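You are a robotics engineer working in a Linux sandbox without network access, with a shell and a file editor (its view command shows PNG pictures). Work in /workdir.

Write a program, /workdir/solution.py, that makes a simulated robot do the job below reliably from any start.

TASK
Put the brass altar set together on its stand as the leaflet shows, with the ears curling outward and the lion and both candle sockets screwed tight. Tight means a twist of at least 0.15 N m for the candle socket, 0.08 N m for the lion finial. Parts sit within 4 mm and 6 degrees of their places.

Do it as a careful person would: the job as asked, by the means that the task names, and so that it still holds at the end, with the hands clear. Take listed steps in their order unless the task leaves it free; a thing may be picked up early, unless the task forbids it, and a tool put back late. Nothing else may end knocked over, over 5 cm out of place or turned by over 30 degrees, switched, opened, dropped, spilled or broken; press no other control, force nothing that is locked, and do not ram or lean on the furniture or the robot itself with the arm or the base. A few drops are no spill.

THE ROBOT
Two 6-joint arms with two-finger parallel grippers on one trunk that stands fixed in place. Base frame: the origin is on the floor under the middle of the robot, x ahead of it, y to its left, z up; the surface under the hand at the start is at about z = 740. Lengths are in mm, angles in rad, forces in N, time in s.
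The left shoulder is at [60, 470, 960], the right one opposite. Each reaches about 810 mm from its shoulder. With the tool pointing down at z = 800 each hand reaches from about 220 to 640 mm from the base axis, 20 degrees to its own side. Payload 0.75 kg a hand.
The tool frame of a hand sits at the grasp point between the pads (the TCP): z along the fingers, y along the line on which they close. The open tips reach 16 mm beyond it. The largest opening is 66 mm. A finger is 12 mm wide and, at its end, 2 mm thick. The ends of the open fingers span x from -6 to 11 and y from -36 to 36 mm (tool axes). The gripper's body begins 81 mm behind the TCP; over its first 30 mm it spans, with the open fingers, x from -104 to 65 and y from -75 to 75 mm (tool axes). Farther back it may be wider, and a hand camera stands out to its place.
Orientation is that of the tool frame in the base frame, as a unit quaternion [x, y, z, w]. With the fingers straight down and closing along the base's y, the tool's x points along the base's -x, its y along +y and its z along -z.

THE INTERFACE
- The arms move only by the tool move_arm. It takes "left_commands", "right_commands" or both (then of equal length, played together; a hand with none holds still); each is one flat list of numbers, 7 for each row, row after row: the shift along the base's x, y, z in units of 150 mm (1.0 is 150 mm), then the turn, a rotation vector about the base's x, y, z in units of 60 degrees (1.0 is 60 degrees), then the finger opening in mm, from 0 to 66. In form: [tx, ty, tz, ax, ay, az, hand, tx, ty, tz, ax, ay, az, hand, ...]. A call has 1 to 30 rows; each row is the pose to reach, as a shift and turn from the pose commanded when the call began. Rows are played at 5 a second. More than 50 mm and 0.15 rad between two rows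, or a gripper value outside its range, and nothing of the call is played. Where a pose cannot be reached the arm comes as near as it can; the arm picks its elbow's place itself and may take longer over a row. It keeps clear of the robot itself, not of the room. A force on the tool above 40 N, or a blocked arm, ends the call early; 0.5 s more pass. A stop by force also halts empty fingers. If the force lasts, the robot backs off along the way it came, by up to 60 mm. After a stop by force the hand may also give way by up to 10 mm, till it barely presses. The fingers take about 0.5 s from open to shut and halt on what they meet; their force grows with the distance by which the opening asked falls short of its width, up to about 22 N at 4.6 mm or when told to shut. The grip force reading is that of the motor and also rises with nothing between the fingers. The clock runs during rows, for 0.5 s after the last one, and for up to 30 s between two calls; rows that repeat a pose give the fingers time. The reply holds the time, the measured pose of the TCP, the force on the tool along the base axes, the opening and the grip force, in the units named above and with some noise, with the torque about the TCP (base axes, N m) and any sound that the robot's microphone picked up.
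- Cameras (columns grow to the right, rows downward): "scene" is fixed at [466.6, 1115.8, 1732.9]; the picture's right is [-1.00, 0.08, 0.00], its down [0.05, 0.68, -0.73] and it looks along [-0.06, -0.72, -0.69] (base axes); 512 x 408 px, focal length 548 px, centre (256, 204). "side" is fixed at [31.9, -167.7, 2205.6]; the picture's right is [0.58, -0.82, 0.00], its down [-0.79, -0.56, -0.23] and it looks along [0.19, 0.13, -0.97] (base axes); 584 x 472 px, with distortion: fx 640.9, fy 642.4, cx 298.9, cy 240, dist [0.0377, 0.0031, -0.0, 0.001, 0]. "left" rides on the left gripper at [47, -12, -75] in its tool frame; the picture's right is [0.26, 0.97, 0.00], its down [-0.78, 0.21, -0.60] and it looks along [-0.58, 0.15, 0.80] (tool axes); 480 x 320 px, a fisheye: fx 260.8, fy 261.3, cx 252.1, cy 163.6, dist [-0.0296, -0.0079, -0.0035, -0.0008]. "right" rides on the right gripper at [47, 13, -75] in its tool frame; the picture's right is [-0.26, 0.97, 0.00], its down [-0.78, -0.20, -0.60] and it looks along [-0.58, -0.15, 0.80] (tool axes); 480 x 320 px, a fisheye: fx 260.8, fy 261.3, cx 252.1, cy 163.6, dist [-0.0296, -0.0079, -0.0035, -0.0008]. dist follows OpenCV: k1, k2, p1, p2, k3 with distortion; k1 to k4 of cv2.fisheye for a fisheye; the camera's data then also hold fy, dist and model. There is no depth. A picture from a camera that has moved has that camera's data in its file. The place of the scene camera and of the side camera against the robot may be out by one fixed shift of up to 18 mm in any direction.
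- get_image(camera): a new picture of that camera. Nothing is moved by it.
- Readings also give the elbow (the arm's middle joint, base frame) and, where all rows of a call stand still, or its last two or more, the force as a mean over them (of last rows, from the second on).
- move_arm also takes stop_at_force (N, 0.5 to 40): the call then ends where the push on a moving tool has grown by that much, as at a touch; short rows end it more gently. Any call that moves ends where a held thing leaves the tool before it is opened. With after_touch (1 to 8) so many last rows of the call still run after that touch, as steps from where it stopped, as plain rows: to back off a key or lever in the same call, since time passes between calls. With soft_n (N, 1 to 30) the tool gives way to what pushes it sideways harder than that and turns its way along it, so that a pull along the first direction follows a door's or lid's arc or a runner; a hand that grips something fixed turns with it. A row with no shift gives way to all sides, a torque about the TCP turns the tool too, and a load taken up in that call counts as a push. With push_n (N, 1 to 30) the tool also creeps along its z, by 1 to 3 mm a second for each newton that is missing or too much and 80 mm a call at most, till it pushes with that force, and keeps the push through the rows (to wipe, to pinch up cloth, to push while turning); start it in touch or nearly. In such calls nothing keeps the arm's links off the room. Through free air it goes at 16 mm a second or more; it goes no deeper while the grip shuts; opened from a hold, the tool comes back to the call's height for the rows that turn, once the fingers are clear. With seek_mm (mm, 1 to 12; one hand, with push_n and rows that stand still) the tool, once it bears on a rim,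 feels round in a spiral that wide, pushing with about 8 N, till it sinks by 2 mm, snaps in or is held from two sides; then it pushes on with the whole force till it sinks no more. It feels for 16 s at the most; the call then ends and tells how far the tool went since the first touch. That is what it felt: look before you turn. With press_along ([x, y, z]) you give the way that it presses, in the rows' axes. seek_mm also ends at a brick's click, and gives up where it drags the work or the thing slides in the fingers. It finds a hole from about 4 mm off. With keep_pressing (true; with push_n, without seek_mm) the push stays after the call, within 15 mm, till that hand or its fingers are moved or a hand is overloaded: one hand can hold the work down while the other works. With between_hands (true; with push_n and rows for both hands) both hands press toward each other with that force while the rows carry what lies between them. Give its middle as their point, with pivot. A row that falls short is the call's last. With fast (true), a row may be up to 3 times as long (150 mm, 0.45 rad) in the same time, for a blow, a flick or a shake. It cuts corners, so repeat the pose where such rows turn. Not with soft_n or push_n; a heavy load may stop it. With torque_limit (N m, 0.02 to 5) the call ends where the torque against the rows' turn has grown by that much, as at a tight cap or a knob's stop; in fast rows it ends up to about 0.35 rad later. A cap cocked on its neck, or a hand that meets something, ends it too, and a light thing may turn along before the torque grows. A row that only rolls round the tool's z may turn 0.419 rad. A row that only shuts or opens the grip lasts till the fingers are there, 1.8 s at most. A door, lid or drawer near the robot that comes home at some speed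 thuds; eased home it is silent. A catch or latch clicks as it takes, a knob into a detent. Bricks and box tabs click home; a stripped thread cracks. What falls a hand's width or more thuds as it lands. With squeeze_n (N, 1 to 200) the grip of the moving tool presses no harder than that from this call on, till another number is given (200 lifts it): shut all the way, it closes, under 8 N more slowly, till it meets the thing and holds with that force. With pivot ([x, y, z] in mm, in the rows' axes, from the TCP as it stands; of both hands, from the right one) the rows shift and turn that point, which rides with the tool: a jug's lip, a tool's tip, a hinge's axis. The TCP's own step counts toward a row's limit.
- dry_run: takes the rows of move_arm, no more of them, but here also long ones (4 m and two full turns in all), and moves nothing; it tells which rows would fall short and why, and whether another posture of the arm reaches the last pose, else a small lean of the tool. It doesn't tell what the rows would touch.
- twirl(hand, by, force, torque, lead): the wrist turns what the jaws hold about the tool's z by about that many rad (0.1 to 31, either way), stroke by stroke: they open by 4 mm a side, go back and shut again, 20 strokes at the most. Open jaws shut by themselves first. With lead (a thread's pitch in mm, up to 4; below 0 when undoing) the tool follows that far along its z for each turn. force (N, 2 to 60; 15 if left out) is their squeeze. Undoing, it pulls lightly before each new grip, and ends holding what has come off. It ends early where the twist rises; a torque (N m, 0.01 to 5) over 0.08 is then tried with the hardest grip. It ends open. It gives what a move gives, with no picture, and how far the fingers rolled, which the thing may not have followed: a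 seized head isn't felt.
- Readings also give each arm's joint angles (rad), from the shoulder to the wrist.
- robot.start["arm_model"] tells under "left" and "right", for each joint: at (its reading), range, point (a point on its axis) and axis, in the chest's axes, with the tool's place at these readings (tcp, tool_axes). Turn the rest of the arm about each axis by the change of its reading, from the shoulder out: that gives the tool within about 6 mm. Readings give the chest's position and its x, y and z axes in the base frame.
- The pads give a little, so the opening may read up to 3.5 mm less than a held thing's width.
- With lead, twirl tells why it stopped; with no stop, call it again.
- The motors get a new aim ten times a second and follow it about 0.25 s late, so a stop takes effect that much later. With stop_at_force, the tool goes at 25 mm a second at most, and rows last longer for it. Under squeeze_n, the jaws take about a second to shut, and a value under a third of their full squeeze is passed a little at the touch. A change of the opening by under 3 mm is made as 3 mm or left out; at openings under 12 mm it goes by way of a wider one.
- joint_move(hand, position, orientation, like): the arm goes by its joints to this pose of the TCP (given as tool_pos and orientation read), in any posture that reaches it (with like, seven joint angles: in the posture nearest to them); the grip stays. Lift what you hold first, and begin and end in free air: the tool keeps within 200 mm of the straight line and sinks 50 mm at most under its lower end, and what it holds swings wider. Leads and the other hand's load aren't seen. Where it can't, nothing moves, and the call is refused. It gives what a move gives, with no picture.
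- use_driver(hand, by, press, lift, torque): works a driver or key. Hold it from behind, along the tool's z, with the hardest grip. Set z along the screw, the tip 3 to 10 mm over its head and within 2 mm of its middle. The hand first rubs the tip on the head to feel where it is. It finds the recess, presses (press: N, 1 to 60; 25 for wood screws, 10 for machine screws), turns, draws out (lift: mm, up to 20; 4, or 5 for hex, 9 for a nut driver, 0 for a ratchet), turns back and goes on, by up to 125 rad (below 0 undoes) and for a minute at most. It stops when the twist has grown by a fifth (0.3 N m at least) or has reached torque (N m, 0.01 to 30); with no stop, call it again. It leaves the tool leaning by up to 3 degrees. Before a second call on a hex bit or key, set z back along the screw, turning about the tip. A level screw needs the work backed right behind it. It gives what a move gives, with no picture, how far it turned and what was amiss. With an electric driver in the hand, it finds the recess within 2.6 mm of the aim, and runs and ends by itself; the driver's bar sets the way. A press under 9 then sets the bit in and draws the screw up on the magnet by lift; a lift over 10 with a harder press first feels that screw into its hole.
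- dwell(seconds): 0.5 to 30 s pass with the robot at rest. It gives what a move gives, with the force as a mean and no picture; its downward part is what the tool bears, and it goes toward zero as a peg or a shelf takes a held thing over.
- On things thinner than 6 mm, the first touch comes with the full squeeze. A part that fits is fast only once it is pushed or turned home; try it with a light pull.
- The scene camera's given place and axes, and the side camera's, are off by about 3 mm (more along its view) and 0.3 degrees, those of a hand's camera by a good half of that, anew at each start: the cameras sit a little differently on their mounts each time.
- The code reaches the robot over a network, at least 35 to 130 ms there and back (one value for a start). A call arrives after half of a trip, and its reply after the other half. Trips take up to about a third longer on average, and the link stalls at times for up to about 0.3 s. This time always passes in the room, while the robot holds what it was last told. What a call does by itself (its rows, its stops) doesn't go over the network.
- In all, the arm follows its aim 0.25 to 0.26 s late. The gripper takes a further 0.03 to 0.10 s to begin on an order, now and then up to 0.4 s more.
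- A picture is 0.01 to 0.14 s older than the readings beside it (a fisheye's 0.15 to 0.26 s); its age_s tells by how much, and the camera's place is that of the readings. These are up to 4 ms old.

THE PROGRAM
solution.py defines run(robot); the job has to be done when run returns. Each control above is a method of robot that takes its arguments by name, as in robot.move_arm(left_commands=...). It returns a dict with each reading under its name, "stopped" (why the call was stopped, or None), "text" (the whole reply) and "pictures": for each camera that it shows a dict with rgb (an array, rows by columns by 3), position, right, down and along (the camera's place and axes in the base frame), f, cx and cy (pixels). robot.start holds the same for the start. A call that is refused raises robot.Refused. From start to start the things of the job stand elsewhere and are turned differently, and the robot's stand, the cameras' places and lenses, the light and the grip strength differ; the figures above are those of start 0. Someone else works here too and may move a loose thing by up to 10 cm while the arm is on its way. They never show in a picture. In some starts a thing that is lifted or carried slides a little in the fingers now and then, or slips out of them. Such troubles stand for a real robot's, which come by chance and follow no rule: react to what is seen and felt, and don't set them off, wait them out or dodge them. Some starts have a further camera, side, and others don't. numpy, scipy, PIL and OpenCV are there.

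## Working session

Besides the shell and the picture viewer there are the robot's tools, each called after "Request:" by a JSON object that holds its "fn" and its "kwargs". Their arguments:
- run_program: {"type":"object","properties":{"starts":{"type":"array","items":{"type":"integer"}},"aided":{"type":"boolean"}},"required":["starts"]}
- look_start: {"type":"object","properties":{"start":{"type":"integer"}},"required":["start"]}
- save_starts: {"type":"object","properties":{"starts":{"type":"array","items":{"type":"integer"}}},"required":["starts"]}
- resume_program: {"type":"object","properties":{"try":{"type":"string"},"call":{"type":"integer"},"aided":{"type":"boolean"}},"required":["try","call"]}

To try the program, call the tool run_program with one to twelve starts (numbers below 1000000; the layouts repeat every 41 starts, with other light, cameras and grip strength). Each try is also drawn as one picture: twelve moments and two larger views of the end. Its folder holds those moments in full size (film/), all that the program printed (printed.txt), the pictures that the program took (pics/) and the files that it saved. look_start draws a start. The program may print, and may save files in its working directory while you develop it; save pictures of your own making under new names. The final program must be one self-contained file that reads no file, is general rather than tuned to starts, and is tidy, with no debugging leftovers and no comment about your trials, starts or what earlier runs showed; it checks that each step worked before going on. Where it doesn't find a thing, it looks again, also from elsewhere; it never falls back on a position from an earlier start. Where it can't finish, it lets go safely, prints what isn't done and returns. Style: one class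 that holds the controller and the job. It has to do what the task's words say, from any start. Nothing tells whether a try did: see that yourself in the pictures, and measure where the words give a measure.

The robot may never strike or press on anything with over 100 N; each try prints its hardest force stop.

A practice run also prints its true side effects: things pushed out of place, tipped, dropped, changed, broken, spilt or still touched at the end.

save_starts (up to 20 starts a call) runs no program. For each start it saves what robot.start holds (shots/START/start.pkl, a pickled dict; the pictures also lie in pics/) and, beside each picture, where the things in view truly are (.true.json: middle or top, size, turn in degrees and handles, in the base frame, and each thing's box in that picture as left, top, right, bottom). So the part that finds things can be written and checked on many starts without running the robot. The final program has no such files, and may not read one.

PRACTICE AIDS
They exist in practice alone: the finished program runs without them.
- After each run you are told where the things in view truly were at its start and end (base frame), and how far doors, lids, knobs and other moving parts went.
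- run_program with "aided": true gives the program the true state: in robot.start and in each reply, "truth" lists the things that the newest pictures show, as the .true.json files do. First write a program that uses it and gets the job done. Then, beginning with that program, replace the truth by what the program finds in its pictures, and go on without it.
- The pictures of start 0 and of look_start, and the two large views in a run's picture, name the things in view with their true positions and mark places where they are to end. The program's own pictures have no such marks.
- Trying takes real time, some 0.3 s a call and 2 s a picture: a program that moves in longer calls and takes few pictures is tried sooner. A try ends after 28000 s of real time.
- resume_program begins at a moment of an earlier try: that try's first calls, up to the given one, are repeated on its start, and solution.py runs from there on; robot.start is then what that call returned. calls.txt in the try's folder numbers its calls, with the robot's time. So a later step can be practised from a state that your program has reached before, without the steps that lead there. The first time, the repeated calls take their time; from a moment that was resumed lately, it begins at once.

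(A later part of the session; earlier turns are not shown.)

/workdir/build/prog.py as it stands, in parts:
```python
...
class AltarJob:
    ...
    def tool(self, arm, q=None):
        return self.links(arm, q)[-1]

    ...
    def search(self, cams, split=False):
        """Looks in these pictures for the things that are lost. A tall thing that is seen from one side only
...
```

```bash
cd /workdir; sed -n 301,590p src/g_work.py; cat dev/wrap.py
```

```text
                if depth < 7 or seat.snug or any(self.lower(arm, seat, -push, 8.0) < push / 2 + 3 for push in (3, 8)):
                    return self.release(arm, seat)
            self.line(arm, self.over(seat, thing, seat.rise + 8), speed=6.0, learn=False)
        arm.way_out, arm.misses = [(20, 0)], arm.misses + 1
        raise RuntimeError(f"the {thing.kind} doesn't go in")

    def press_home(self, arm, seat):
        """Presses the held thing straight down into a snug seat, harder whenever it sticks."""
        height, arm.press = self.offset(arm.held, seat)[2], 4.0
        for _ in range(10):
            if height < 1.5 or arm.press > 25:
                break
            before, height = height, self.lower(arm, seat, max(height - 4, -2), 3.0)
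            arm.press += 4.0 * (height > before - 2.5)
        arm.press = 0.0
        self.play(arm, arm.q[None], learn=False)
        if height > seat.rise - 3:
            raise RuntimeError(f"the {arm.held.kind} doesn't go in")

    def release(self, arm, seat):
        """Leaves the held thing in the seat that it has entered, and checks that it sits."""
        thing = arm.held
        if seat.snug:
            self.press_home(arm, seat)
        self.let_go(arm, seat)
        arm.way_out = [(35, 35)]
        self.leave(arm)
        self.look(arm, thing, spread(6, 6))
        self.say("left", "off", twist_of(inverse(self.goal(seat) @ seat.turn) @ self.where(thing)) / spread(1, 1), "proof", round(thing.proof, 2))  # dev
        arm.way_out = [(seat.rise - 30, 0)] * (seat.rise > 30)
        self.leave(arm)
        if seat.base:
            seat.done = self.sits(seat, arm) and not thing.form.thread
        elif thing.proof < 0.3:
            self.lose(thing)

    def put_aside(self, arm):
        """Lets go of a thing just over a free spot of the table, in the lowest attitude that the hand can manage."""
        thing, count = arm.held, 3000
        spots = self.rng.choice(self.spare_places(thing, 40)[:, :3, 3], count)
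        poses = pose(spots, Rotation.from_quat(self.rng.normal(size=(count, 4))).as_rotvec())
        poses = raised(poses, TABLE_Z + 4 - carry(poses, thing.form.balls[:, :3])[..., 2].min(1))
        costs = self.grip_costs(arm, thing, poses[None], [self.grip_on(thing)], 15, keep=400)[0, 0]
        if costs.min() == np.inf:
            raise RuntimeError(f"there is no place for the {thing.kind}")
        self.place(arm, spot_at(poses[np.argmin(costs + 0.1 * carry(poses, thing.form.mesh.middle)[:, 2])]))
        self.lose(thing)

    def let_go(self, arm, seat):
        """Opens the fingers. A thing that is in its seat comes to rest there, within its play."""
        thing, T, doubt = arm.held, self.where(arm.held), spread(2, 1.5)
        if seat.base:
            offset = self.offset(thing, seat)
            shift = np.r_[offset[:2] / max(1, length(offset[:2]) / 1.5), max(offset[2], 0) if seat.snug else seat.rest]
            T = at(*self.goal(seat)[:3, 3] + shift, yaw_of(T))
            tilt = 1.5 if thing.kind in ("ear", "candle") else 0.2
            doubt = spread((tilt, tilt, 1.5 * (thing.form.turns < 3)), (0.9, 0.9, 0.4 + seat.snug))
            thing.seat, seat.thing, seat.turned = seat, thing, 0.0
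        arm.held = None
        self.put(thing, T, doubt, frame=pose(T[:3, 3]))
        self.jog(seat)
        self.fingers(arm, opening_for(arm.hold.width))

    def jog(self, seat):
        """Allows that the things under a seat have been pushed about in their play, together and singly."""
        bases = self.bases_of(seat)
        for base in bases:
            self.loosen([base], spread((0.03, 0.03, 0.2 * (base.form.turns < 3)), (0.2, 0.2, 0.03)))
        stack = sorted((base for base in bases if base.kind != "stand"), key=lambda base: base.T[2, 3])
        if stack:
            self.loosen(stack, spread((0.15, 0.15, 0.6 * (stack[0].form.turns < 3)), (0.5, 0.5, 0.03)))

    def sits(self, seat, arm):
        """Whether a part is seen to sit in its seat. In doubt, a hand looks at it from elsewhere."""
        thing, lines = seat.thing, []
        for _ in range(3):
            offset, upright = self.offset(thing, seat), lean_of(thing.T) < 5 * DEG
            if thing.proof > 0.2 and upright and length(offset[:2]) < 3.5 and offset[2] < seat.rest + 3:
                return True
            top = carry(thing.T, thing.form.mesh.V.max(0) * UP)
            q = self.viewpoint(arm, [top], lines, 0.5) if len(lines) < 2 else None
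            if q is not None:
                self.travel(arm, q, 66)
                lines.append(unit(top - self.look(arm, thing, spread(6, 6)).T[:3, 3]))
                self.say("checked", thing.kind, round(thing.proof, 2), self.offset(thing, seat), round(lean_of(thing.T) / DEG, 1))  # dev
        if thing.proof < 0.2:
            self.lose(thing)
        return False

    # ------------------------------------------------------------ screwing

    def turn(self, arm, axis, angle, speed, **options):
        """Turns the tool clockwise about an upright axis. Returns why it stopped and how far it turned."""
        start = self.tool(arm)
        way = self.joints(arm, about(axis, at(yaw=-np.linspace(0, angle, 60))) @ start)
        stopped = self.play(arm, self.paced(arm, np.unwrap(way, axis=0), speed), learn=False, **options)
        return stopped, (20 * DEG - yaw_of(self.tool(arm) @ inverse(start))) % (2 * np.pi) - 20 * DEG

    def stroke(self, arm, thing, span, drags, late, steps, need):
        """Turns a gripped part by up to an angle while pressing on it. Late on its thread it goes in small steps, so
        many at first and whenever the twist rises. Drags collects the wrist's twists while the part runs freely.
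        Returns the angle, and whether the part took the twist that is needed."""
        thread, axis, start = thing.form.thread, pose(thing.T[:3, 3]), self.tool(arm)[2, 3]
        turned, twists, borne, firm = 0.0, [], [0.0, 0.0], False
        press = thread.press[0] + 3 * bool(steps)
        while span - turned > 3 * DEG and not firm:
            arm.press = min(press + 2 * sum(twist > 0.08 for twist in twists), thread.press[1])
            if steps:
                stopped, angle = self.turn(arm, axis, 3.5 * DEG, 12.0, rest=1)
            else:
                stopped, angle = self.turn(arm, axis, min(span - turned, 180 * DEG), 38.0, rest=1,
                                           torque_limit=0.07 if late else 0.2)
            along = -self.tool(arm)[:3, 2]
            turned += angle
            twists.append((arm.torque @ along - np.median(drags)) / along[2])
            borne.append(min(twists[-1], thread.purchase * (arm.force[2] + 8)))
            firm = twists[-1] > 0.45 or np.mean(borne[-3:]) > need
            self.say("turned", round(turned / DEG), "twist", round(twists[-1], 2), "F", arm.force[2], "gap", arm.gap, "z", round(self.tool(arm)[2, 3] - axis[2, 3], 1))  # dev
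            if (stopped and "torque" not in stopped or arm.gap < thread.holds[0].width - 5
                    or self.tool(arm)[2, 3] < start - 9):
                break
            if not stopped and not steps and not late:
                drags.append(arm.torque @ along)
            steps = 3 if stopped or twists[-1] > 0.07 else max(steps - 1, 0)
        arm.press = 0.0
        self.play(arm, arm.q[None], learn=False, rest=1)
        return turned, firm

    def on_thread(self, seat):
        """Whether a part stands on its thread and, if it has been turned for a while, has gone down it."""
        if not (seat.thing and seat.thing.form.thread):
            return False
        offset = self.offset(seat.thing, seat)
        return length(offset[:2]) < 8 if offset[2] < seat.rest - 1 else length(offset[:2]) < 3.5 and seat.turned < 3

    def screw(self, seat):
        """Screws the part that stands on its thread down, stroke by stroke, until it takes a firm twist, and does so
        again with a new grip. Past the thread's end a whole candlestick turns along, which limits the twist."""
        thing, thread = seat.thing, seat.thing.form.thread
        arm, hold, yaws = self.best_stroke(seat)
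        self.say("screw", arm.hand, "pitch", np.round(lean_of(hold.T @ DOWN) / DEG), "span", round((yaws[0] - yaws[-1]) / DEG))  # dev
        self.park(self.other(arm))
        drags, firm, last, reach = [0.1], 0, None, spread((0, 0, 25 * (thing.form.turns < 3)), (2, 2, 2))
        limit = max(seat.turned, thread.turns) + 2
        while firm < 2:
            if seat.turned > limit or not self.on_thread(seat):
                raise RuntimeError(f"the {thing.kind} doesn't get tight")
            first = 0
            if thread.flats is not None:
                off = abs(wrap(yaws[:-6, None] - yaw_of(thing.T) - thread.flats, np.pi)).min(1)
                first = np.argmin(np.maximum(off, 8 * DEG) + 0.12 * (yaws[0] - yaws[:-6]))
            poses = pose(thing.T[:3, 3]) @ at(yaw=yaws) @ hold.T
            if last is not None:
                way = self.joints(arm, poses[first:max(last, first) + 1][::-1])
                self.swing(arm, way, 42.0)
                self.look(arm, thing, reach)
                self.say("stroke", "off", self.offset(thing, seat), "yaw", round(yaw_of(thing.T) / DEG), "total", round(seat.turned * 360), "proof", round(thing.proof, 2))  # dev
                self.settle(arm, pose(thing.T[:3, 3]) @ at(yaw=yaws[first]) @ hold.T, 1.2, 2)
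            else:
                self.reach_for(arm, thing, inverse(thing.T) @ poses[first], hold.width + 2, 35)
            self.shut(arm, thing, hold)
            height, beyond = self.offset(thing, seat)[2], seat.turned - thread.turns
            angle, took = self.stroke(arm, thing, yaws[first] - yaws[-1], drags, height < 1.7,
                                      5 * (firm > 0 or beyond > 0), np.interp(beyond, (0.1, 0.6), thread.firm))
            firm = firm * (angle < 50 * DEG or beyond > 0.1) + took
            self.fingers(arm, opening_for(hold.width + 2), 2)
            seat.turned += max(angle, 20 * DEG) / (2 * np.pi)
            last = min(first + int(angle / (5 * DEG)), len(yaws) - 1)
            thing.T = thing.T @ at(z=-min(angle / (2 * np.pi), max(height, 0)), yaw=-angle * (thing.form.turns < 3))
            self.loosen([thing], spread((0.2, 0.2, 8 * (thing.form.turns < 3)), (0.5, 0.5, 0.25)))
            self.jog(seat)
        self.leave(arm)
        self.look(arm, thing, reach)
        self.say("tight", "total", round(seat.turned * 360), "off", self.offset(thing, seat), "yaw", round(yaw_of(thing.T) / DEG))  # dev
        seat.done = self.sits(seat, arm) and self.offset(thing, seat)[2] < 2

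    # ------------------------------------------------------------ the job

    def next_leg(self, seats):
        """A thing for one of these seats, which are for one kind of part, and its first leg."""
        things = [thing for thing in self.all_of(seats[0].kind) if not (thing.seat and thing.seat.done or thing.lost)]
        legs = [[self.plan(thing, seat, relay=False) for seat in seats] for thing in things]
        pairings = [list(zip(range(len(things)), order)) for order in itertools.permutations(range(len(seats)))]
        pairs = min(pairings, key=lambda pairs: sum(min(legs[t][s].cost, 12) for t, s in pairs))
        t, s = min(pairs, key=lambda pair: (not things[pair[0]].holder, not things[pair[0]].seat,
                                            legs[pair[0]][pair[1]].cost))
        return things[t], self.plan(things[t], seats[s]) if legs[t][s].cost > RELAY_COST + 1.5 else legs[t][s]

    def carry_out(self, thing, leg):
        """Takes a thing along a leg of its way, unless it sits so in the fingers that the leg needs a new plan."""
        if leg.cost == np.inf and thing.holder:
            return self.put_aside(thing.holder)
        if leg.cost == np.inf:
            raise RuntimeError(f"no hand can bring the {thing.kind} to its place")
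        self.say("leg", thing.kind, leg.arm.hand, "cost", round(leg.cost, 2), "pitch", np.round(lean_of(leg.hold.T @ DOWN) / DEG), "width", leg.hold.width, "swap" if hasattr(leg, "swap") else "slide" if hasattr(leg, "slide") else "relay" if leg.seat.base is None else "")  # dev
        if hasattr(leg, "slide"):
            return self.slide(leg.arm, thing, leg.hold, *leg.slide)
        picked = not thing.holder
        if picked:
            self.pick(leg.arm, thing, leg.hold)
        if not thing.holder:
            return
        if hasattr(leg, "swap"):
            self.hand_over(leg.arm, *leg.swap)
        elif not picked or self.seat_costs(leg.arm, thing, leg.seat, [self.grip_on(thing)]).min() < leg.cost + 2:
            self.place(leg.arm, leg.seat)

    def hemmed_in(self):
        """A loose thing that the parts before it would put out of reach, and its leg to a better place."""
        for thing in self.things[2:]:
            if not (thing.lost or thing.seat or thing.kind == "ear"):
                last = max(k for k, seat in enumerate(self.seats) if seat.kind == thing.kind)
                ghosts = [entry for seat in self.seats[:last] if not seat.thing
                          for entry in placed(KINDS[seat.kind].solids, self.goal(seat))]
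                holds = thing.form.holds
                with self.supposing(ghosts):
                    later = min((self.pick_costs(arm, thing, holds)[0].min(1) + [hold.cost for hold in holds]).min()
                                for arm in self.arms)
                leg = self.plan(thing, None, ghosts=ghosts) if later > 4.5 and ghosts else None
                if leg and leg.cost < later + RELAY_COST:
                    return thing, leg
        return None

    def step(self):
        """Does the next piece of the job."""
        if self.room is None:
            return self.study(self.survey())
        kind = next(seat.kind for seat in self.seats if not seat.done)
        seats = [seat for seat in self.seats if seat.kind == kind and not seat.done]
        held = next((arm.held for arm in self.arms if arm.held), None)
        needed = {seat.kind for seat in self.seats if not seat.done}
        lost = [thing for thing in self.things if thing.lost and thing.kind in needed]
        loose = [seat for seat in seats if self.on_thread(seat)]
        self.mark(kind)  # dev
        if self.stand.lost:
            self.seek(self.stand)
        elif held:
            self.carry_out(*(self.next_leg(seats) if held.kind == kind else (held, self.plan(held, None))))
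        elif lost:
            self.seek(lost[0])
        elif loose:
            self.screw(loose[0])
        else:
            self.carry_out(*(kind in ("burner", "foot") and self.hemmed_in() or self.next_leg(seats)))

    def recover(self):
        """Brings the hands out of where something went wrong."""
        for arm in self.arms:
            arm.press = 0.0
            if not arm.held and arm.opening < 1:
                self.fingers(arm, opening_for(max(arm.gap, arm.hold.width if arm.hold else 0)))
            self.leave(arm)

    def attempt(self, action):
        """Gets the hands free and does something. Returns whether that went well."""
        try:
            self.recover()
            action()
            return True
        except (RuntimeError, self.robot.Refused) as mishap:
            print(f"Setback: {mishap}.")
            self.say("SETBACK", mishap)  # dev
            return False

    def stand_back(self):
        """Sets down what is still held and takes both hands away."""
        for arm in self.arms:
            while arm.held:
                self.carry_out(arm.held, self.plan(arm.held, None))
        for arm in self.arms:
            self.park(arm)

    def work(self):
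        most, tries = 0, 0
        while tries < TRIES and not all(seat.done for seat in self.seats):
            self.attempt(self.step)
            done = sum(seat.done for seat in self.seats)
            most, tries = max(most, done), (tries + 1) * (done <= most)
        if self.room is not None:
            any(self.attempt(self.stand_back) for _ in range(3))
        undone = [seat.kind for seat in self.seats if not seat.done]
        print("Not done: " + ", ".join(undone) + "." if undone else "The altar set is together.")


def run(robot):
    AltarJob(robot).work()
import pickle, time, os, sys, traceback, copy
np.set_printoptions(precision=2, suppress=True, linewidth=200)
RESUME, SAID, BEGUN, WALL, DROPS, NOSCREW = None, sys.stdout, time.time(), 7000, (), False


def pack(reply):
    r = dict(reply)
    r['pictures'] = {c: {**p, 'rgb': cv2.imencode('.png', np.asarray(p['rgb']))[1]} for c, p in reply.get('pictures', {}).items()}
    return r


class Logged:
    def __init__(s, robot):
        s.robot, s.start, s.Refused, s.count, s.wall = robot, robot.start, robot.Refused, 0, 0.0
        s.f = open('log.pkl', 'wb'); s.truth = {}; s.clock = 0; s.old = {}
        s.put('start', {}, robot.start)

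    def put(s, name, k, r):
        pickle.dump(('call', s.count, name, k, pack(r)), s.f); s.f.flush()
        s.clock = r.get('clock', s.clock)
        if r.get('truth'): s.truth = r['truth']

    def __getattr__(s, name):
        def call(**k):
            t = time.time(); s.count += 1
            if s.count in s.old:
                assert s.old[s.count][0] == name, (s.count, name)
                r = dict(s.old[s.count][2]); r['pictures'] = {c: {**p, 'rgb': cv2.imdecode(p['rgb'], 1)} for c, p in r['pictures'].items()}
                s.put(name, k, r)
                return r
            r = getattr(s.robot, name)(**k); s.wall += time.time() - t
            s.put(name, k, r)
            return r
        return call


class Dev(AltarJob):
    def state(s):
        d = {k: v for k, v in vars(s).items() if k not in ('robot',)}
        forms = [t.form for t in s.things]
        for t in s.things: t.form = None
        b = pickle.dumps(d)
        for t, f in zip(s.things, forms): t.form = f
        return b

    def restore(s, b):
        vars(s).update(pickle.loads(b))
        for t in s.things: t.form = KINDS[t.kind]
        s.stand, s.rack = s.things[:2]
        for a in s.arms: vars(a).setdefault('misses', 0)
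        for seat, new in zip(s.seats, seats_on(s.stand)):
            for k, v in vars(new).items(): vars(seat).setdefault(k, v)
            seat.T = new.T

    def mark(s, tag, *more):
        import zlib
        print(f'== {s.robot.count} t={s.robot.clock:.0f} cpu={time.process_time():.0f} {tag}', file=SAID, flush=True)
        if time.time() - BEGUN > WALL and tag != 'end': raise TimeoutError
        open(f'state_{s.robot.count}.z', 'wb').write(zlib.compress(s.state(), 1))

    def say(s, *a):
        if s.robot.count + 1 in getattr(s.robot, 'old', ()): return
        print(f'[{s.robot.count}]', *a, file=SAID, flush=True)

    def screw(s, seat):
        if NOSCREW: seat.done = True
        else: super().screw(seat)

    def travel(s, arm, q, opening=None):
        t, dropped = arm.held, vars(s).setdefault('dropped', set())
        if t and t.kind in DROPS and t.kind not in dropped and arm.hold.width != 52:
            dropped.add(t.kind)
            far = np.random.default_rng(s.robot.count).choice([0, 0, 30, 50, 80])
            stops = np.array([arm.q, *s.route(arm, q, 0)[1]])
            way = np.concatenate([np.linspace(a, b, 60) for a, b in zip(stops, stops[1:])])
            k = np.argmax(length(s.tool(arm, way)[:, :3, 3] - s.tool(arm)[:3, 3]) >= far)
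            if far and k: s.swing(arm, [way[k // 2], way[k]], 24.0)
            s.say('DROP', t.kind, far, s.where(t)[:3, 3], 'lean', round(lean_of(s.where(t)) / DEG))
            s.fingers(arm, min(arm.gap + 10, 66))
            s.robot.dwell(seconds=0.5)
            s.fingers(arm, 0)
            s.say('STILL HELD', arm.gap)
            raise RuntimeError('still held')
        super().travel(arm, q, opening)

    def picture(s, arm):
        cam = super().picture(arm); cam.call = s.robot.count
        return cam

    def absorb(s, cam, *a, **k):
        before = [(None if t.lost else inverse(s.pose_camera(cam).T) @ s.where(t)) for t in s.things]
        out = super().absorb(cam, *a, **k)
        if hasattr(s.robot, 'f'):
            pickle.dump(('seen', getattr(cam, 'call', 0), cam.arm.hand, cam.T, [T for _, T in cam.bodies[:4]],
                         [(t.kind, b, inverse(cam.T) @ s.where(t), t.fit, t.holder is not None) for t, b in zip(s.things, before) if not t.lost]), s.robot.f)
        return out


def run(robot):
    global SAID, BEGUN
    t0, SAID = time.time(), open('said.txt', 'w')
    BEGUN = t0
    robot = Logged(robot)
    if RESUME:
        import zlib
        job = Dev.__new__(Dev); job.robot = robot; robot.count = RESUME[1]
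        if len(RESUME) > 2:
            with open(f'/workdir/runs/{RESUME[2]}/log.pkl', 'rb') as f:
                while RESUME[3] not in robot.old:
                    r = pickle.load(f)
                    if r[0] == 'call': robot.old[r[1]] = r[2:]
        job.restore(zlib.decompress(open(f'/workdir/runs/{RESUME[0]}/state_{RESUME[1]}.z', 'rb').read()))
    else:
        job = Dev(robot)
    try:
        job.work()
    except Exception:
        print(traceback.format_exc()[-500:])
    job.mark('end')
    print(f'wall {time.time() - t0:.0f} in calls {robot.wall:.0f}')
```

```bash
cd /workdir/dev; export OMP_NUM_THREADS=1; cat thr3.py; ls ../runs | grep 026 | tr '\n' ' '; ls ../runs/026_start34 | grep -v state_; head -5 ../runs/026_start34/calls.txt | cut -c1-200; python thr3.py $(ls ../runs | grep '^026_start') 2>&1 | tail -60
```

```text
"""True total thread angle of the socket that truth lists."""
from off import *
for tag in sys.argv[1:]:
    calls,seen=log(tag); text=open(folder(tag)+'/said.txt').read()
    crack=[n for n in calls if re.search('crack',calls[n][2]['text'])]
    said={int(m[1]):[float(x) for x in m.groups()[1:]] for m in re.finditer(r'\[(\d+)\] turned (\S+) twist (\S+) F (\S+) gap (\S+) z (\S+)',text)}
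    screws=[(int(m[1]),m[2]) for m in re.finditer(r'\[(\d+)\] screw \w+ pitch (\S+)',text)]; ends=[int(m[1]) for m in re.finditer(r'\[(\d+)\] tight total',text)]
    for n0,pitch in screws:
        n1=min([e for e in ends if e>n0],default=max(calls)); rows=[]
        for n in range(n0,n1+1):
            if n not in calls: continue
            r=calls[n][2]; tr=r.get('truth') or []
            for so in [t for t in tr if t['name']=='candle socket' and t['centre'][2]>925]:
                f=[t for t in tr if t['name']=='candlestick foot' and length(np.array(t['centre'][:2])-so['centre'][:2])<10]
                if f: rows.append((n,so['yaw']-f[0]['yaw'],f[0]['yaw']))
        if not rows: continue
        rows=np.array(rows); steps=(20-np.diff(rows[:,1]))%360-20; total=np.r_[0,np.cumsum(steps)]
        if total[-1]<500: continue
        spin=-wrap(np.diff(rows[:,2]),360); k=[i for i in range(len(spin)) if total[i+1]>1300 and spin[i]>=2 and steps[i]<=1]
        late=[said[n] for n,t in zip(rows[:,0],total) if n in said and t>1300]; tw=np.array([s[1] for s in late]); F=np.array([s[2] for s in late])
        m3=lambda v: np.convolve(v,np.ones(3)/3,'valid').max() if len(v)>2 else v.mean()
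        print(tag,'pitch',pitch,'total',total[-1],'first spin at',total[k[0]] if k else None,'twist3',round(m3(tw),2),'max',tw.max(),'F3',round(m3(F),1),'crack' if crack else '')
026_start1 026_start14 026_start15 026_start20 026_start34 026_start35 026_start36 026_start37 026_start38 026_start39 026_start40 026_start8 calls.txt
film
film.png
log.pkl
pics
printed.txt
said.txt
solution.py
1 3.5 s move_arm
2 7.9 s move_arm
3 7.9 s get_image
4 10.7 s move_arm
5 10.8 s get_image
026_start1 pitch 25.0 total 1456.0 first spin at 1449.0 twist3 0.26 max 0.32 F3 19.6 
026_start14 pitch 0.0 total 1470.0 first spin at 1451.0 twist3 0.27 max 0.33 F3 17.6 
026_start15 pitch 45.0 total 1448.0 first spin at 1445.0 twist3 0.31 max 0.34 F3 12.0 
026_start34 pitch 25.0 total 1461.0 first spin at 1436.0 twist3 0.3 max 0.35 F3 19.2 
026_start35 pitch 0.0 total 1456.0 first spin at 1443.0 twist3 0.27 max 0.31 F3 15.6 
026_start36 pitch 0.0 total 1457.0 first spin at 1442.0 twist3 0.29 max 0.36 F3 15.2 
026_start38 pitch 0.0 total 1458.0 first spin at 1443.0 twist3 0.28 max 0.34 F3 16.9 
026_start39 pitch 0.0 total 1456.0 first spin at 1437.0 twist3 0.26 max 0.31 F3 17.2 
026_start40 pitch 0.0 total 1469.0 first spin at 1453.0 twist3 0.26 max 0.27 F3 16.6 
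```

```bash
cd /workdir/runs; grep -H tight 026_start*/said.txt | cut -c1-140
```

```text
026_start1/said.txt:[341] tight total 800 off [-0.32 -0.2   3.36] yaw 68
026_start1/said.txt:[440] tight total 1621 off [-0.16 -0.28  0.85] yaw 14
026_start1/said.txt:[843] tight total 1604 off [0.56 0.07 0.06] yaw 29
026_start1/said.txt:[1043] tight total 1663 off [0.94 2.28 0.3 ] yaw 15
026_start14/said.txt:[450] tight total 2208 off [-0.35  0.6  -0.13] yaw 89
026_start14/said.txt:[797] tight total 1580 off [0.07 0.94 0.22] yaw 120
026_start14/said.txt:[905] tight total 1541 off [0.32 1.37 0.52] yaw -15
026_start15/said.txt:[581] tight total 2106 off [ 0.33 -0.24 -0.66] yaw 88
026_start15/said.txt:[1060] tight total 1722 off [ 0.11 -0.13 -0.27] yaw 45
026_start15/said.txt:[1318] tight total 1693 off [0.32 0.38 0.14] yaw 60
026_start34/said.txt:[395] tight total 1485 off [-0.43  0.07  1.22] yaw 102
026_start34/said.txt:[809] tight total 1663 off [ 1.56 -0.18  0.09] yaw 15
026_start34/said.txt:[931] tight total 1490 off [ 0.66 -0.58  0.67] yaw -31
026_start35/said.txt:[317] tight total 2205 off [0.43 0.09 0.23] yaw 87
026_start35/said.txt:[727] tight total 1659 off [-0.16  0.59  0.35] yaw 70
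026_start35/said.txt:[876] tight total 1532 off [ 0.97  0.68 -0.18] yaw -80
026_start36/said.txt:[324] tight total 2211 off [-0.05 -0.02  0.47] yaw -88
026_start36/said.txt:[741] tight total 1598 off [1.82 1.41 0.56] yaw -75
026_start36/said.txt:[888] tight total 1634 off [1.02 0.47 0.21] yaw -150
026_start37/said.txt:[561] tight total 2236 off [ 0.1   0.33 -0.58] yaw 89
026_start38/said.txt:[361] tight total 2213 off [ 0.28 -0.12  0.3 ] yaw 84
026_start38/said.txt:[746] tight total 1616 off [ 0.75 -0.83  0.07] yaw 24
026_start38/said.txt:[911] tight total 1526 off [ 0.7  -0.63  0.45] yaw -6
026_start39/said.txt:[455] tight total 2234 off [ 0.36  0.54 -0.36] yaw 99
026_start39/said.txt:[843] tight total 1593 off [ 0.33 -0.85  0.35] yaw 69
026_start39/said.txt:[1028] tight total 1586 off [0.46 0.72 0.97] yaw -66
026_start40/said.txt:[380] tight total 2209 off [ 0.36 -0.09  0.32] yaw 92
026_start40/said.txt:[702] tight total 1537 off [ 0.82 -0.11  0.07] yaw -41
026_start40/said.txt:[899] tight total 1592 off [ 0.99  0.78 -0.02] yaw -57
```

```bash
cd /workdir/runs; awk '/screw/{f=1} f{print} /\[440\] tight/{exit}' 026_start1/said.txt | cut -c1-130 | grep -v '^.*\] at ' | head -120
```

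```text
[257] screw left pitch 45.0 span 95
[259] near lion 0.42 0.7 moved [ 0.1   0.13 -0.56  0.1  -0.06 -0.24]
[264] gap 25.5 of 27 moved [-0.45  0.21 -0.69]
[265] turned 35 twist -0.35 F 5.5 gap 25.2 z 16.7
[269] stroke off [-0.49 -0.18  5.1 ] yaw 63 total 35 proof 0.58
[270] gap 32.5 of 27 moved [-0.13  0.04  0.37]
[271] turned 95 twist -0.09 F 4.9 gap 32.5 z 16.6
[275] stroke off [-0.24  0.17  4.93] yaw -29 total 130 proof 0.66
[278] gap 25.5 of 27 moved [-0.25  0.82  0.17]
[279] turned 85 twist -0.12 F 5.4 gap 25.5 z 17.6
[283] stroke off [-0.34 -0.16  4.73] yaw -112 total 216 proof 0.51
[285] gap 29.4 of 27 moved [ 0.78  1.19 -0.04]
[286] turned 95 twist 0.08 F 6.4 gap 29.0 z 15.1
[290] stroke off [ 0.39 -0.22  4.39] yaw 162 total 311 proof 0.47
[292] gap 25.2 of 27 moved [0.09 0.57 0.29]
[293] turned 90 twist -0.07 F 5.0 gap 25.2 z 15.4
[297] stroke off [0.34 0.19 4.05] yaw 69 total 400 proof 0.49
[298] gap 29.0 of 27 moved [-0.07  0.09 -1.14]
[299] turned 30 twist 0.4 F 6.1 gap 29.0 z 15.6
[303] stroke off [ 0.12 -0.23  3.9 ] yaw 44 total 430 proof 0.57
[304] gap 25.5 of 27 moved [-0.13 -0.    0.17]
[305] turned 95 twist 0.11 F 5.7 gap 25.2 z 16.3
[309] stroke off [-0.45  0.07  3.71] yaw -67 total 525 proof 0.56
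[310] gap 29.0 of 27 moved [-0.02  0.71  0.27]
[311] turned 70 twist 0.39 F 6.7 gap 28.7 z 14.4
[315] stroke off [-0.24  0.05  3.55] yaw -135 total 595 proof 0.48
[316] gap 27.6 of 27 moved [-0.63  0.47  0.07]
[317] turned 95 twist -0.08 F 4.7 gap 25.5 z 14.8
[321] stroke off [-0.43  0.12  3.29] yaw 111 total 690 proof 0.49
[322] gap 28.3 of 27 moved [-1.04 -0.57 -0.14]
[323] turned 70 twist 0.02 F 4.8 gap 25.2 z 14.1
[327] stroke off [-0.55 -0.3   3.12] yaw 65 total 760 proof 0.52
[328] gap 29.7 of 27 moved [0.3  0.92 0.23]
[329] stopped: stopped in row 3 (left hand): the torque grew by the amount asked; the commanded pose is n
[329] turned 5 twist 0.09 F -1.4 gap 29.7 z 15.3
[330] turned 7 twist 0.58 F 10.2 gap 29.7 z 14.7
[334] stroke off [-0.61  0.17  3.18] yaw 68 total 780 proof 0.53
[336] gap 32.2 of 27 moved [-0.2  -0.05 -0.22]
[337] turned 3 twist 0.52 F 9.2 gap 31.8 z 16.3
[341] tight total 800 off [-0.32 -0.2   3.36] yaw 68
== 341 t=718 cpu=88 lion
[341] screw left pitch 45.0 span 95
[343] near lion 0.54 0.6 moved [ 0.12  0.15  0.04 -0.02 -0.06 -0.02]
[348] gap 31.5 of 27 moved [ 0.24 -0.01  0.02]
[349] turned 29 twist 0.11 F 4.9 gap 31.5 z 15.4
[353] stroke off [-0.21 -0.17  3.07] yaw 42 total 829 proof 0.59
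[356] gap 25.2 of 27 moved [-1.06  0.29 -0.04]
[357] turned 95 twist -0.34 F 7.3 gap 25.2 z 14.2
[361] stroke off [-0.6   0.2   2.86] yaw -66 total 924 proof 0.54
[362] gap 28.7 of 27 moved [-0.15  0.11  0.25]
[363] turned 65 twist -0.25 F 5.0 gap 25.2 z 14.6
[367] stroke off [-0.67 -0.41  2.72] yaw -111 total 989 proof 0.47
[368] gap 32.5 of 27 moved [-0.33 -0.3   0.47]
[369] turned 95 twist 0.07 F 6.2 gap 27.6 z 13.9
[373] stroke off [-0.26 -0.35  2.39] yaw 172 total 1084 proof 0.49
[374] gap 26.6 of 27 moved [-1.03  0.84  0.58]
[375] turned 95 twist -0.23 F 5.1 gap 25.5 z 15.2
[379] stroke off [0.11 0.1  2.03] yaw 68 total 1178 proof 0.45
[381] gap 32.5 of 27 moved [ 0.17  1.03 -0.64]
[382] turned 29 twist 0.28 F 6.5 gap 31.8 z 16.5
[386] stroke off [-0.16 -0.26  1.97] yaw 40 total 1208 proof 0.62
[387] gap 25.2 of 27 moved [-0.21 -0.1   0.08]
[388] turned 95 twist -0.18 F 5.9 gap 25.2 z 15.2
[392] stroke off [-0.33  0.    1.83] yaw -66 total 1302 proof 0.55
[395] gap 25.2 of 27 moved [ 0.01 -1.39 -0.5 ]
[396] turned 65 twist -0.13 F 5.2 gap 25.2 z 16.9
[400] stroke off [-0.58 -0.03  1.74] yaw -112 total 1367 proof 0.48
[401] gap 32.2 of 27 moved [0.01 0.09 0.26]
[402] turned 94 twist 0.01 F 5.4 gap 29.0 z 15.7
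[406] stroke off [-0.17 -0.41  1.43] yaw 166 total 1462 proof 0.44
[409] gap 25.5 of 27 moved [0.97 0.44 0.37]
[410] turned 90 twist -0.1 F 6.3 gap 25.5 z 16.2
[414] stroke off [0.2  0.22 1.07] yaw 68 total 1552 proof 0.41
[415] gap 28.7 of 27 moved [ 0.32  0.03 -0.58]
[416] turned 30 twist 0.36 F 5.5 gap 28.7 z 16.1
[420] stroke off [0.3  0.01 0.83] yaw 49 total 1581 proof 0.55
[422] gap 28.3 of 27 moved [-1.11  0.31 -0.14]
[423] stopped: stopped in row 4 (left hand): the torque grew by the amount asked; the commanded pose is n
[423] turned 9 twist 0.15 F -0.8 gap 25.5 z 17.6
[424] turned 11 twist 0.36 F 10.9 gap 25.2 z 16.6
[425] turned 14 twist 0.46 F 11.3 gap 25.2 z 16.8
[429] stroke off [ 0.04 -0.23  0.83] yaw 15 total 1601 proof 0.47
[432] gap 26.9 of 27 moved [-1.05  2.27 -1.51]
[433] turned 3 twist 0.02 F 8.8 gap 26.6 z 17.3
[434] turned 7 twist 0.29 F 8.0 gap 25.5 z 16.8
[435] turned 11 twist 0.26 F 9.1 gap 25.5 z 16.6
[436] turned 14 twist 0.16 F 9.4 gap 25.5 z 16.5
[440] tight total 1621 off [-0.16 -0.28  0.85] yaw 14
```

```bash
cd /workdir/runs; awk '/screw/{f=1} f{print} /\[395\] tight/{exit}' 026_start34/said.txt | cut -c1-130 | head -90
```

```text
[258] screw right pitch 45.0 span 110
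[260] near lion 0.5 0.7 moved [ 0.14 -0.   -0.25 -0.16 -0.35 -0.82]
[262] at 0.46 off [ 0.26  0.14  0.25  0.2  -0.67 -0.84]
[265] gap 26.3 of 27 moved [-0.04  0.35  0.08]
[266] turned 90 twist -0.21 F 5.7 gap 25.5 z 15.0
[270] stroke off [-0.49 -0.3   5.16] yaw 11 total 90 proof 0.52
[271] gap 25.4 of 27 moved [-0.43  0.31 -0.9 ]
[272] turned 45 twist -0.0 F 5.4 gap 25.4 z 16.1
[276] stroke off [-0.27 -0.93  4.94] yaw -32 total 135 proof 0.43
[279] gap 28.9 of 27 moved [ 0.2  -0.19  0.13]
[280] turned 110 twist -0.29 F 5.0 gap 28.9 z 15.0
[284] stroke off [-0.36 -0.49  4.6 ] yaw -145 total 245 proof 0.42
[286] gap 26.0 of 27 moved [0.1  0.52 0.02]
[287] turned 75 twist -0.14 F 5.1 gap 25.4 z 15.9
[291] stroke off [-0.29 -1.29  4.5 ] yaw 144 total 320 proof 0.51
[293] gap 29.2 of 27 moved [-0.16 -0.17 -0.04]
[294] turned 110 twist -0.17 F 5.1 gap 29.2 z 15.5
[298] stroke off [-0.47 -0.49  4.18] yaw 35 total 430 proof 0.57
[300] gap 25.9 of 27 moved [-0.53  1.03  0.4 ]
[301] turned 75 twist 0.2 F 5.4 gap 25.5 z 15.1
[305] stroke off [-0.5  -0.98  3.89] yaw -33 total 505 proof 0.48
[308] gap 29.4 of 27 moved [-0.53 -1.07  0.49]
[309] turned 110 twist -0.22 F 5.0 gap 28.9 z 16.2
[313] stroke off [-0.72 -0.51  3.68] yaw -148 total 615 proof 0.46
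[315] gap 26.3 of 27 moved [0.35 0.54 0.31]
[316] turned 75 twist 0.05 F 5.0 gap 25.5 z 15.4
[320] stroke off [-0.43 -1.14  3.59] yaw 143 total 690 proof 0.47
[322] gap 29.2 of 27 moved [-0.07  0.07  0.07]
[323] turned 110 twist -0.14 F 5.1 gap 29.2 z 15.2
[327] stroke off [-0.67 -0.51  3.19] yaw 32 total 800 proof 0.58
[328] gap 25.5 of 27 moved [-1.03  0.3  -0.57]
[329] turned 70 twist 0.08 F 5.6 gap 25.5 z 16.3
[333] stroke off [-0.58 -1.02  3.12] yaw -33 total 870 proof 0.46
[335] gap 28.9 of 27 moved [-0.11 -0.19 -0.23]
[336] turned 110 twist -0.18 F 5.1 gap 28.9 z 16.4
[340] stroke off [-0.72 -0.37  2.78] yaw -149 total 981 proof 0.49
[342] gap 26.7 of 27 moved [-0.37  0.64 -0.15]
[343] turned 75 twist -0.03 F 5.7 gap 25.4 z 16.1
[347] stroke off [-0.43 -1.09  2.59] yaw 144 total 1056 proof 0.48
[348] gap 29.2 of 27 moved [-1.04  0.41  0.28]
[349] turned 110 twist 0.01 F 4.9 gap 29.2 z 16.1
[353] stroke off [-0.98 -0.59  2.4 ] yaw 33 total 1166 proof 0.6
[356] gap 25.5 of 27 moved [-0.2   0.66 -0.9 ]
[357] turned 75 twist 0.04 F 5.6 gap 25.4 z 16.0
[361] stroke off [-0.55 -0.47  2.02] yaw -34 total 1241 proof 0.4
[364] gap 32.0 of 27 moved [0. 0. 0.]
[365] turned 110 twist 0.08 F 3.8 gap 25.4 z 16.5
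[369] stroke off [-0.69 -0.36  1.7 ] yaw -160 total 1351 proof 0.2
[371] gap 32.2 of 27 moved [ 0.14  0.05 -0.04]
[372] turned 75 twist 0.04 F 6.2 gap 25.5 z 16.5
[376] stroke off [-0.3  -0.53  1.36] yaw 144 total 1426 proof 0.48
[378] gap 29.4 of 27 moved [-0.85  0.57 -0.33]
[379] stopped: stopped in row 7 (right hand): the torque grew by the amount asked; the commanded pose is 
[379] turned 33 twist 0.22 F -0.3 gap 29.2 z 15.7
[380] turned 36 twist 0.24 F 11.0 gap 29.2 z 15.4
[381] turned 39 twist 0.37 F 11.7 gap 29.2 z 15.5
[385] stroke off [-0.35 -0.17  1.14] yaw 109 total 1465 proof 0.51
[388] gap 25.9 of 27 moved [ 0.01  0.54 -0.33]
[389] turned 3 twist 0.24 F 9.7 gap 25.6 z 15.9
[390] turned 7 twist 0.27 F 10.1 gap 25.5 z 16.0
[391] turned 10 twist 0.37 F 10.3 gap 25.5 z 16.0
[395] tight total 1485 off [-0.43  0.07  1.22] yaw 102
```

```bash
cd /workdir/dev; cat > lion_turn.py <<'E'
"""Lion: angle by vision against the angle of the tool."""
import re,sys,glob,numpy as np
for f in sorted(sum([glob.glob(f'/workdir/runs/{t}*/said.txt') for t in sys.argv[1:]],[])):
    lines=open(f).read().splitlines(); on=False; rows=[]; pitch=None; out=[]
    for l in lines:
        if l.startswith('=='): on=l.endswith('lion')
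        if not on: continue
        m=re.search(r'screw \w+ pitch (\S+)',l)
        if m: pitch=m[1]
        m=re.search(r'left off \[(.*?)\]',l)
        if m: left=[float(x) for x in m[1].split()]; rows=[]
        m=re.search(r'stroke off \[(.*?)\] yaw (\S+) total (\S+)',l)
        if m: rows.append((float(m[3]),float(m[2]),float(m[1].split()[2]),0))
        m=re.search(r'tight total (\S+) off \[(.*?)\] yaw (\S+)',l)
        if m: rows.append((float(m[1]),float(m[3]),float(m[2].split()[2]),1))
    if len(rows)<3: continue
    r=np.array(rows); d=np.diff(r[:,0]); v=d+(-np.diff(r[:,1])-d+180)%360-180
    seen=r[0,0]+np.r_[0,np.cumsum(v)]
    print(f.split('/')[-2].ljust(12),'pitch',pitch,'left yaw %.0f z %.1f'%(left[2],left[5]),'tool %d seen %d'%(r[-1,0],seen[-1]),'yaw0 %d end %d'%((r[0,1]+r[0,0]+180)%360-180,r[-1,1]),'z0 %.1f zend %.1f'%(r[0,2]+r[0,0]/360,r[-1,2]),'last',np.c_[d,v][-4:].astype(int).tolist())
E
python lion_turn.py 024 025 026 027 028
```

```text
024_start0   pitch 0.0 left yaw 1 z 6.3 tool 2226 seen 2172 yaw0 2 end -10 z0 6.0 zend 0.1 last [[224, 223], [318, 314], [20, 2], [20, 3]]
024_start11  pitch 15.0 left yaw 1 z 6.3 tool 2230 seen 2170 yaw0 -5 end -15 z0 5.5 zend -0.3 last [[185, 184], [185, 178], [61, 55], [20, -2]]
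024_start13  pitch 15.0 left yaw 1 z 6.0 tool 2181 seen 2171 yaw0 52 end 41 z0 5.6 zend 0.3 last [[129, 143], [104, 110], [149, 139], [20, 1]]
024_start15  pitch 35.0 left yaw 1 z 6.4 tool 2057 seen 2159 yaw0 -3 end -2 z0 5.2 zend -0.5 last [[93, 92], [50, 44], [32, 50], [20, 21]]
024_start19  pitch 0.0 left yaw 0 z 6.4 tool 2219 seen 2171 yaw0 -10 end -21 z0 5.9 zend -0.1 last [[224, 224], [320, 315], [20, 15], [20, 0]]
024_start2   pitch 0.0 left yaw 0 z 6.2 tool 2207 seen 2166 yaw0 -42 end -48 z0 6.2 zend 0.2 last [[230, 227], [314, 314], [229, 222], [20, -1]]
024_start21  pitch 15.0 left yaw 0 z 6.2 tool 2252 seen 2172 yaw0 96 end 84 z0 5.4 zend -0.1 last [[52, 48], [73, 70], [60, 57], [20, -1]]
024_start3   pitch 0.0 left yaw 0 z 6.4 tool 2224 seen 2174 yaw0 -37 end -51 z0 6.4 zend 0.2 last [[320, 316], [225, 222], [20, 5], [20, 0]]
025_start22  pitch 15.0 left yaw -0 z 6.4 tool 2226 seen 2169 yaw0 100 end 91 z0 5.9 zend 0.2 last [[138, 134], [50, 48], [111, 109], [25, 16]]
025_start23  pitch 25.0 left yaw 1 z 5.8 tool 2234 seen 2169 yaw0 101 end 92 z0 5.1 zend -0.3 last [[60, 53], [20, 17], [117, 110], [20, -2]]
025_start24  pitch 0.0 left yaw 0 z 6.1 tool 2202 seen 2159 yaw0 89 end 90 z0 5.7 zend 0.1 last [[320, 316], [225, 225], [219, 212], [20, 1]]
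025_start25  pitch 0.0 left yaw 1 z 5.8 tool 2211 seen 2167 yaw0 93 end 86 z0 5.4 zend 0.0 last [[325, 318], [225, 223], [227, 219], [20, 3]]
025_start26  pitch 0.0 left yaw 0 z 6.1 tool 2207 seen 2171 yaw0 103 end 92 z0 5.9 zend -0.0 last [[320, 317], [225, 222], [229, 226], [20, 1]]
025_start27  pitch 25.0 left yaw -0 z 6.3 tool 2233 seen 2172 yaw0 102 end 90 z0 5.3 zend -0.6 last [[115, 120], [75, 70], [127, 125], [20, 0]]
025_start28  pitch 0.0 left yaw 0 z 6.2 tool 2202 seen 2170 yaw0 99 end 89 z0 6.2 zend 0.5 last [[315, 314], [229, 224], [235, 234], [20, 1]]
025_start29  pitch 0.0 left yaw 0 z 6.0 tool 2204 seen 2169 yaw0 97 end 88 z0 5.5 zend 0.1 last [[319, 314], [225, 224], [226, 222], [20, 4]]
025_start30  pitch 25.0 left yaw 0 z 6.2 tool 2221 seen 2171 yaw0 99 end 88 z0 5.5 zend -0.8 last [[129, 133], [58, 52], [128, 129], [25, 11]]
025_start31  pitch 35.0 left yaw -0 z 6.2 tool 2252 seen 2173 yaw0 101 end 88 z0 5.6 zend -0.7 last [[64, 50], [124, 133], [22, 5], [20, 0]]
025_start32  pitch 0.0 left yaw 1 z 6.4 tool 2207 seen 2167 yaw0 93 end 86 z0 5.9 zend -0.0 last [[320, 316], [226, 224], [226, 220], [20, 1]]
025_start33  pitch 25.0 left yaw 1 z 6.0 tool 2254 seen 2165 yaw0 96 end 91 z0 5.4 zend 0.2 last [[65, 49], [122, 132], [41, 2], [20, 2]]
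026_start1   pitch 45.0 left yaw 0 z 6.1 tool 1621 seen 1524 yaw0 98 end 14 z0 5.2 zend 0.8 last [[90, 98], [29, 19], [20, 34], [20, 1]]
026_start14  pitch 25.0 left yaw 0 z 6.3 tool 2208 seen 2170 yaw0 99 end 89 z0 5.6 zend -0.1 last [[71, 86], [115, 104], [100, 105], [24, 14]]
026_start15  pitch 35.0 left yaw 0 z 6.2 tool 2106 seen 2172 yaw0 100 end 88 z0 5.4 zend -0.7 last [[30, 32], [110, 109], [23, 21], [20, 1]]
026_start34  pitch 45.0 left yaw -0 z 6.1 tool 1485 seen 1439 yaw0 101 end 102 z0 5.4 zend 1.2 last [[110, 126], [75, 56], [39, 35], [20, 7]]
026_start35  pitch 0.0 left yaw 1 z 6.1 tool 2205 seen 2171 yaw0 98 end 87 z0 5.7 zend 0.2 last [[315, 315], [230, 224], [236, 236], [20, 0]]
026_start36  pitch 0.0 left yaw -0 z 6.1 tool 2211 seen 2162 yaw0 -86 end -88 z0 6.2 zend 0.5 last [[320, 314], [225, 227], [226, 214], [20, 1]]
026_start37  pitch 25.0 left yaw -0 z 6.3 tool 2236 seen 2170 yaw0 99 end 89 z0 5.2 zend -0.6 last [[120, 121], [37, 28], [138, 146], [20, 5]]
026_start38  pitch 0.0 left yaw 0 z 6.3 tool 2213 seen 2172 yaw0 96 end 84 z0 5.9 zend 0.3 last [[314, 315], [230, 225], [234, 229], [20, 0]]
026_start39  pitch 25.0 left yaw 0 z 6.2 tool 2234 seen 2170 yaw0 109 end 99 z0 5.4 zend -0.4 last [[139, 135], [50, 51], [121, 116], [20, 2]]
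026_start40  pitch 0.0 left yaw -0 z 6.4 tool 2209 seen 2170 yaw0 102 end 92 z0 5.9 zend 0.3 last [[315, 312], [231, 227], [234, 229], [20, 1]]
```

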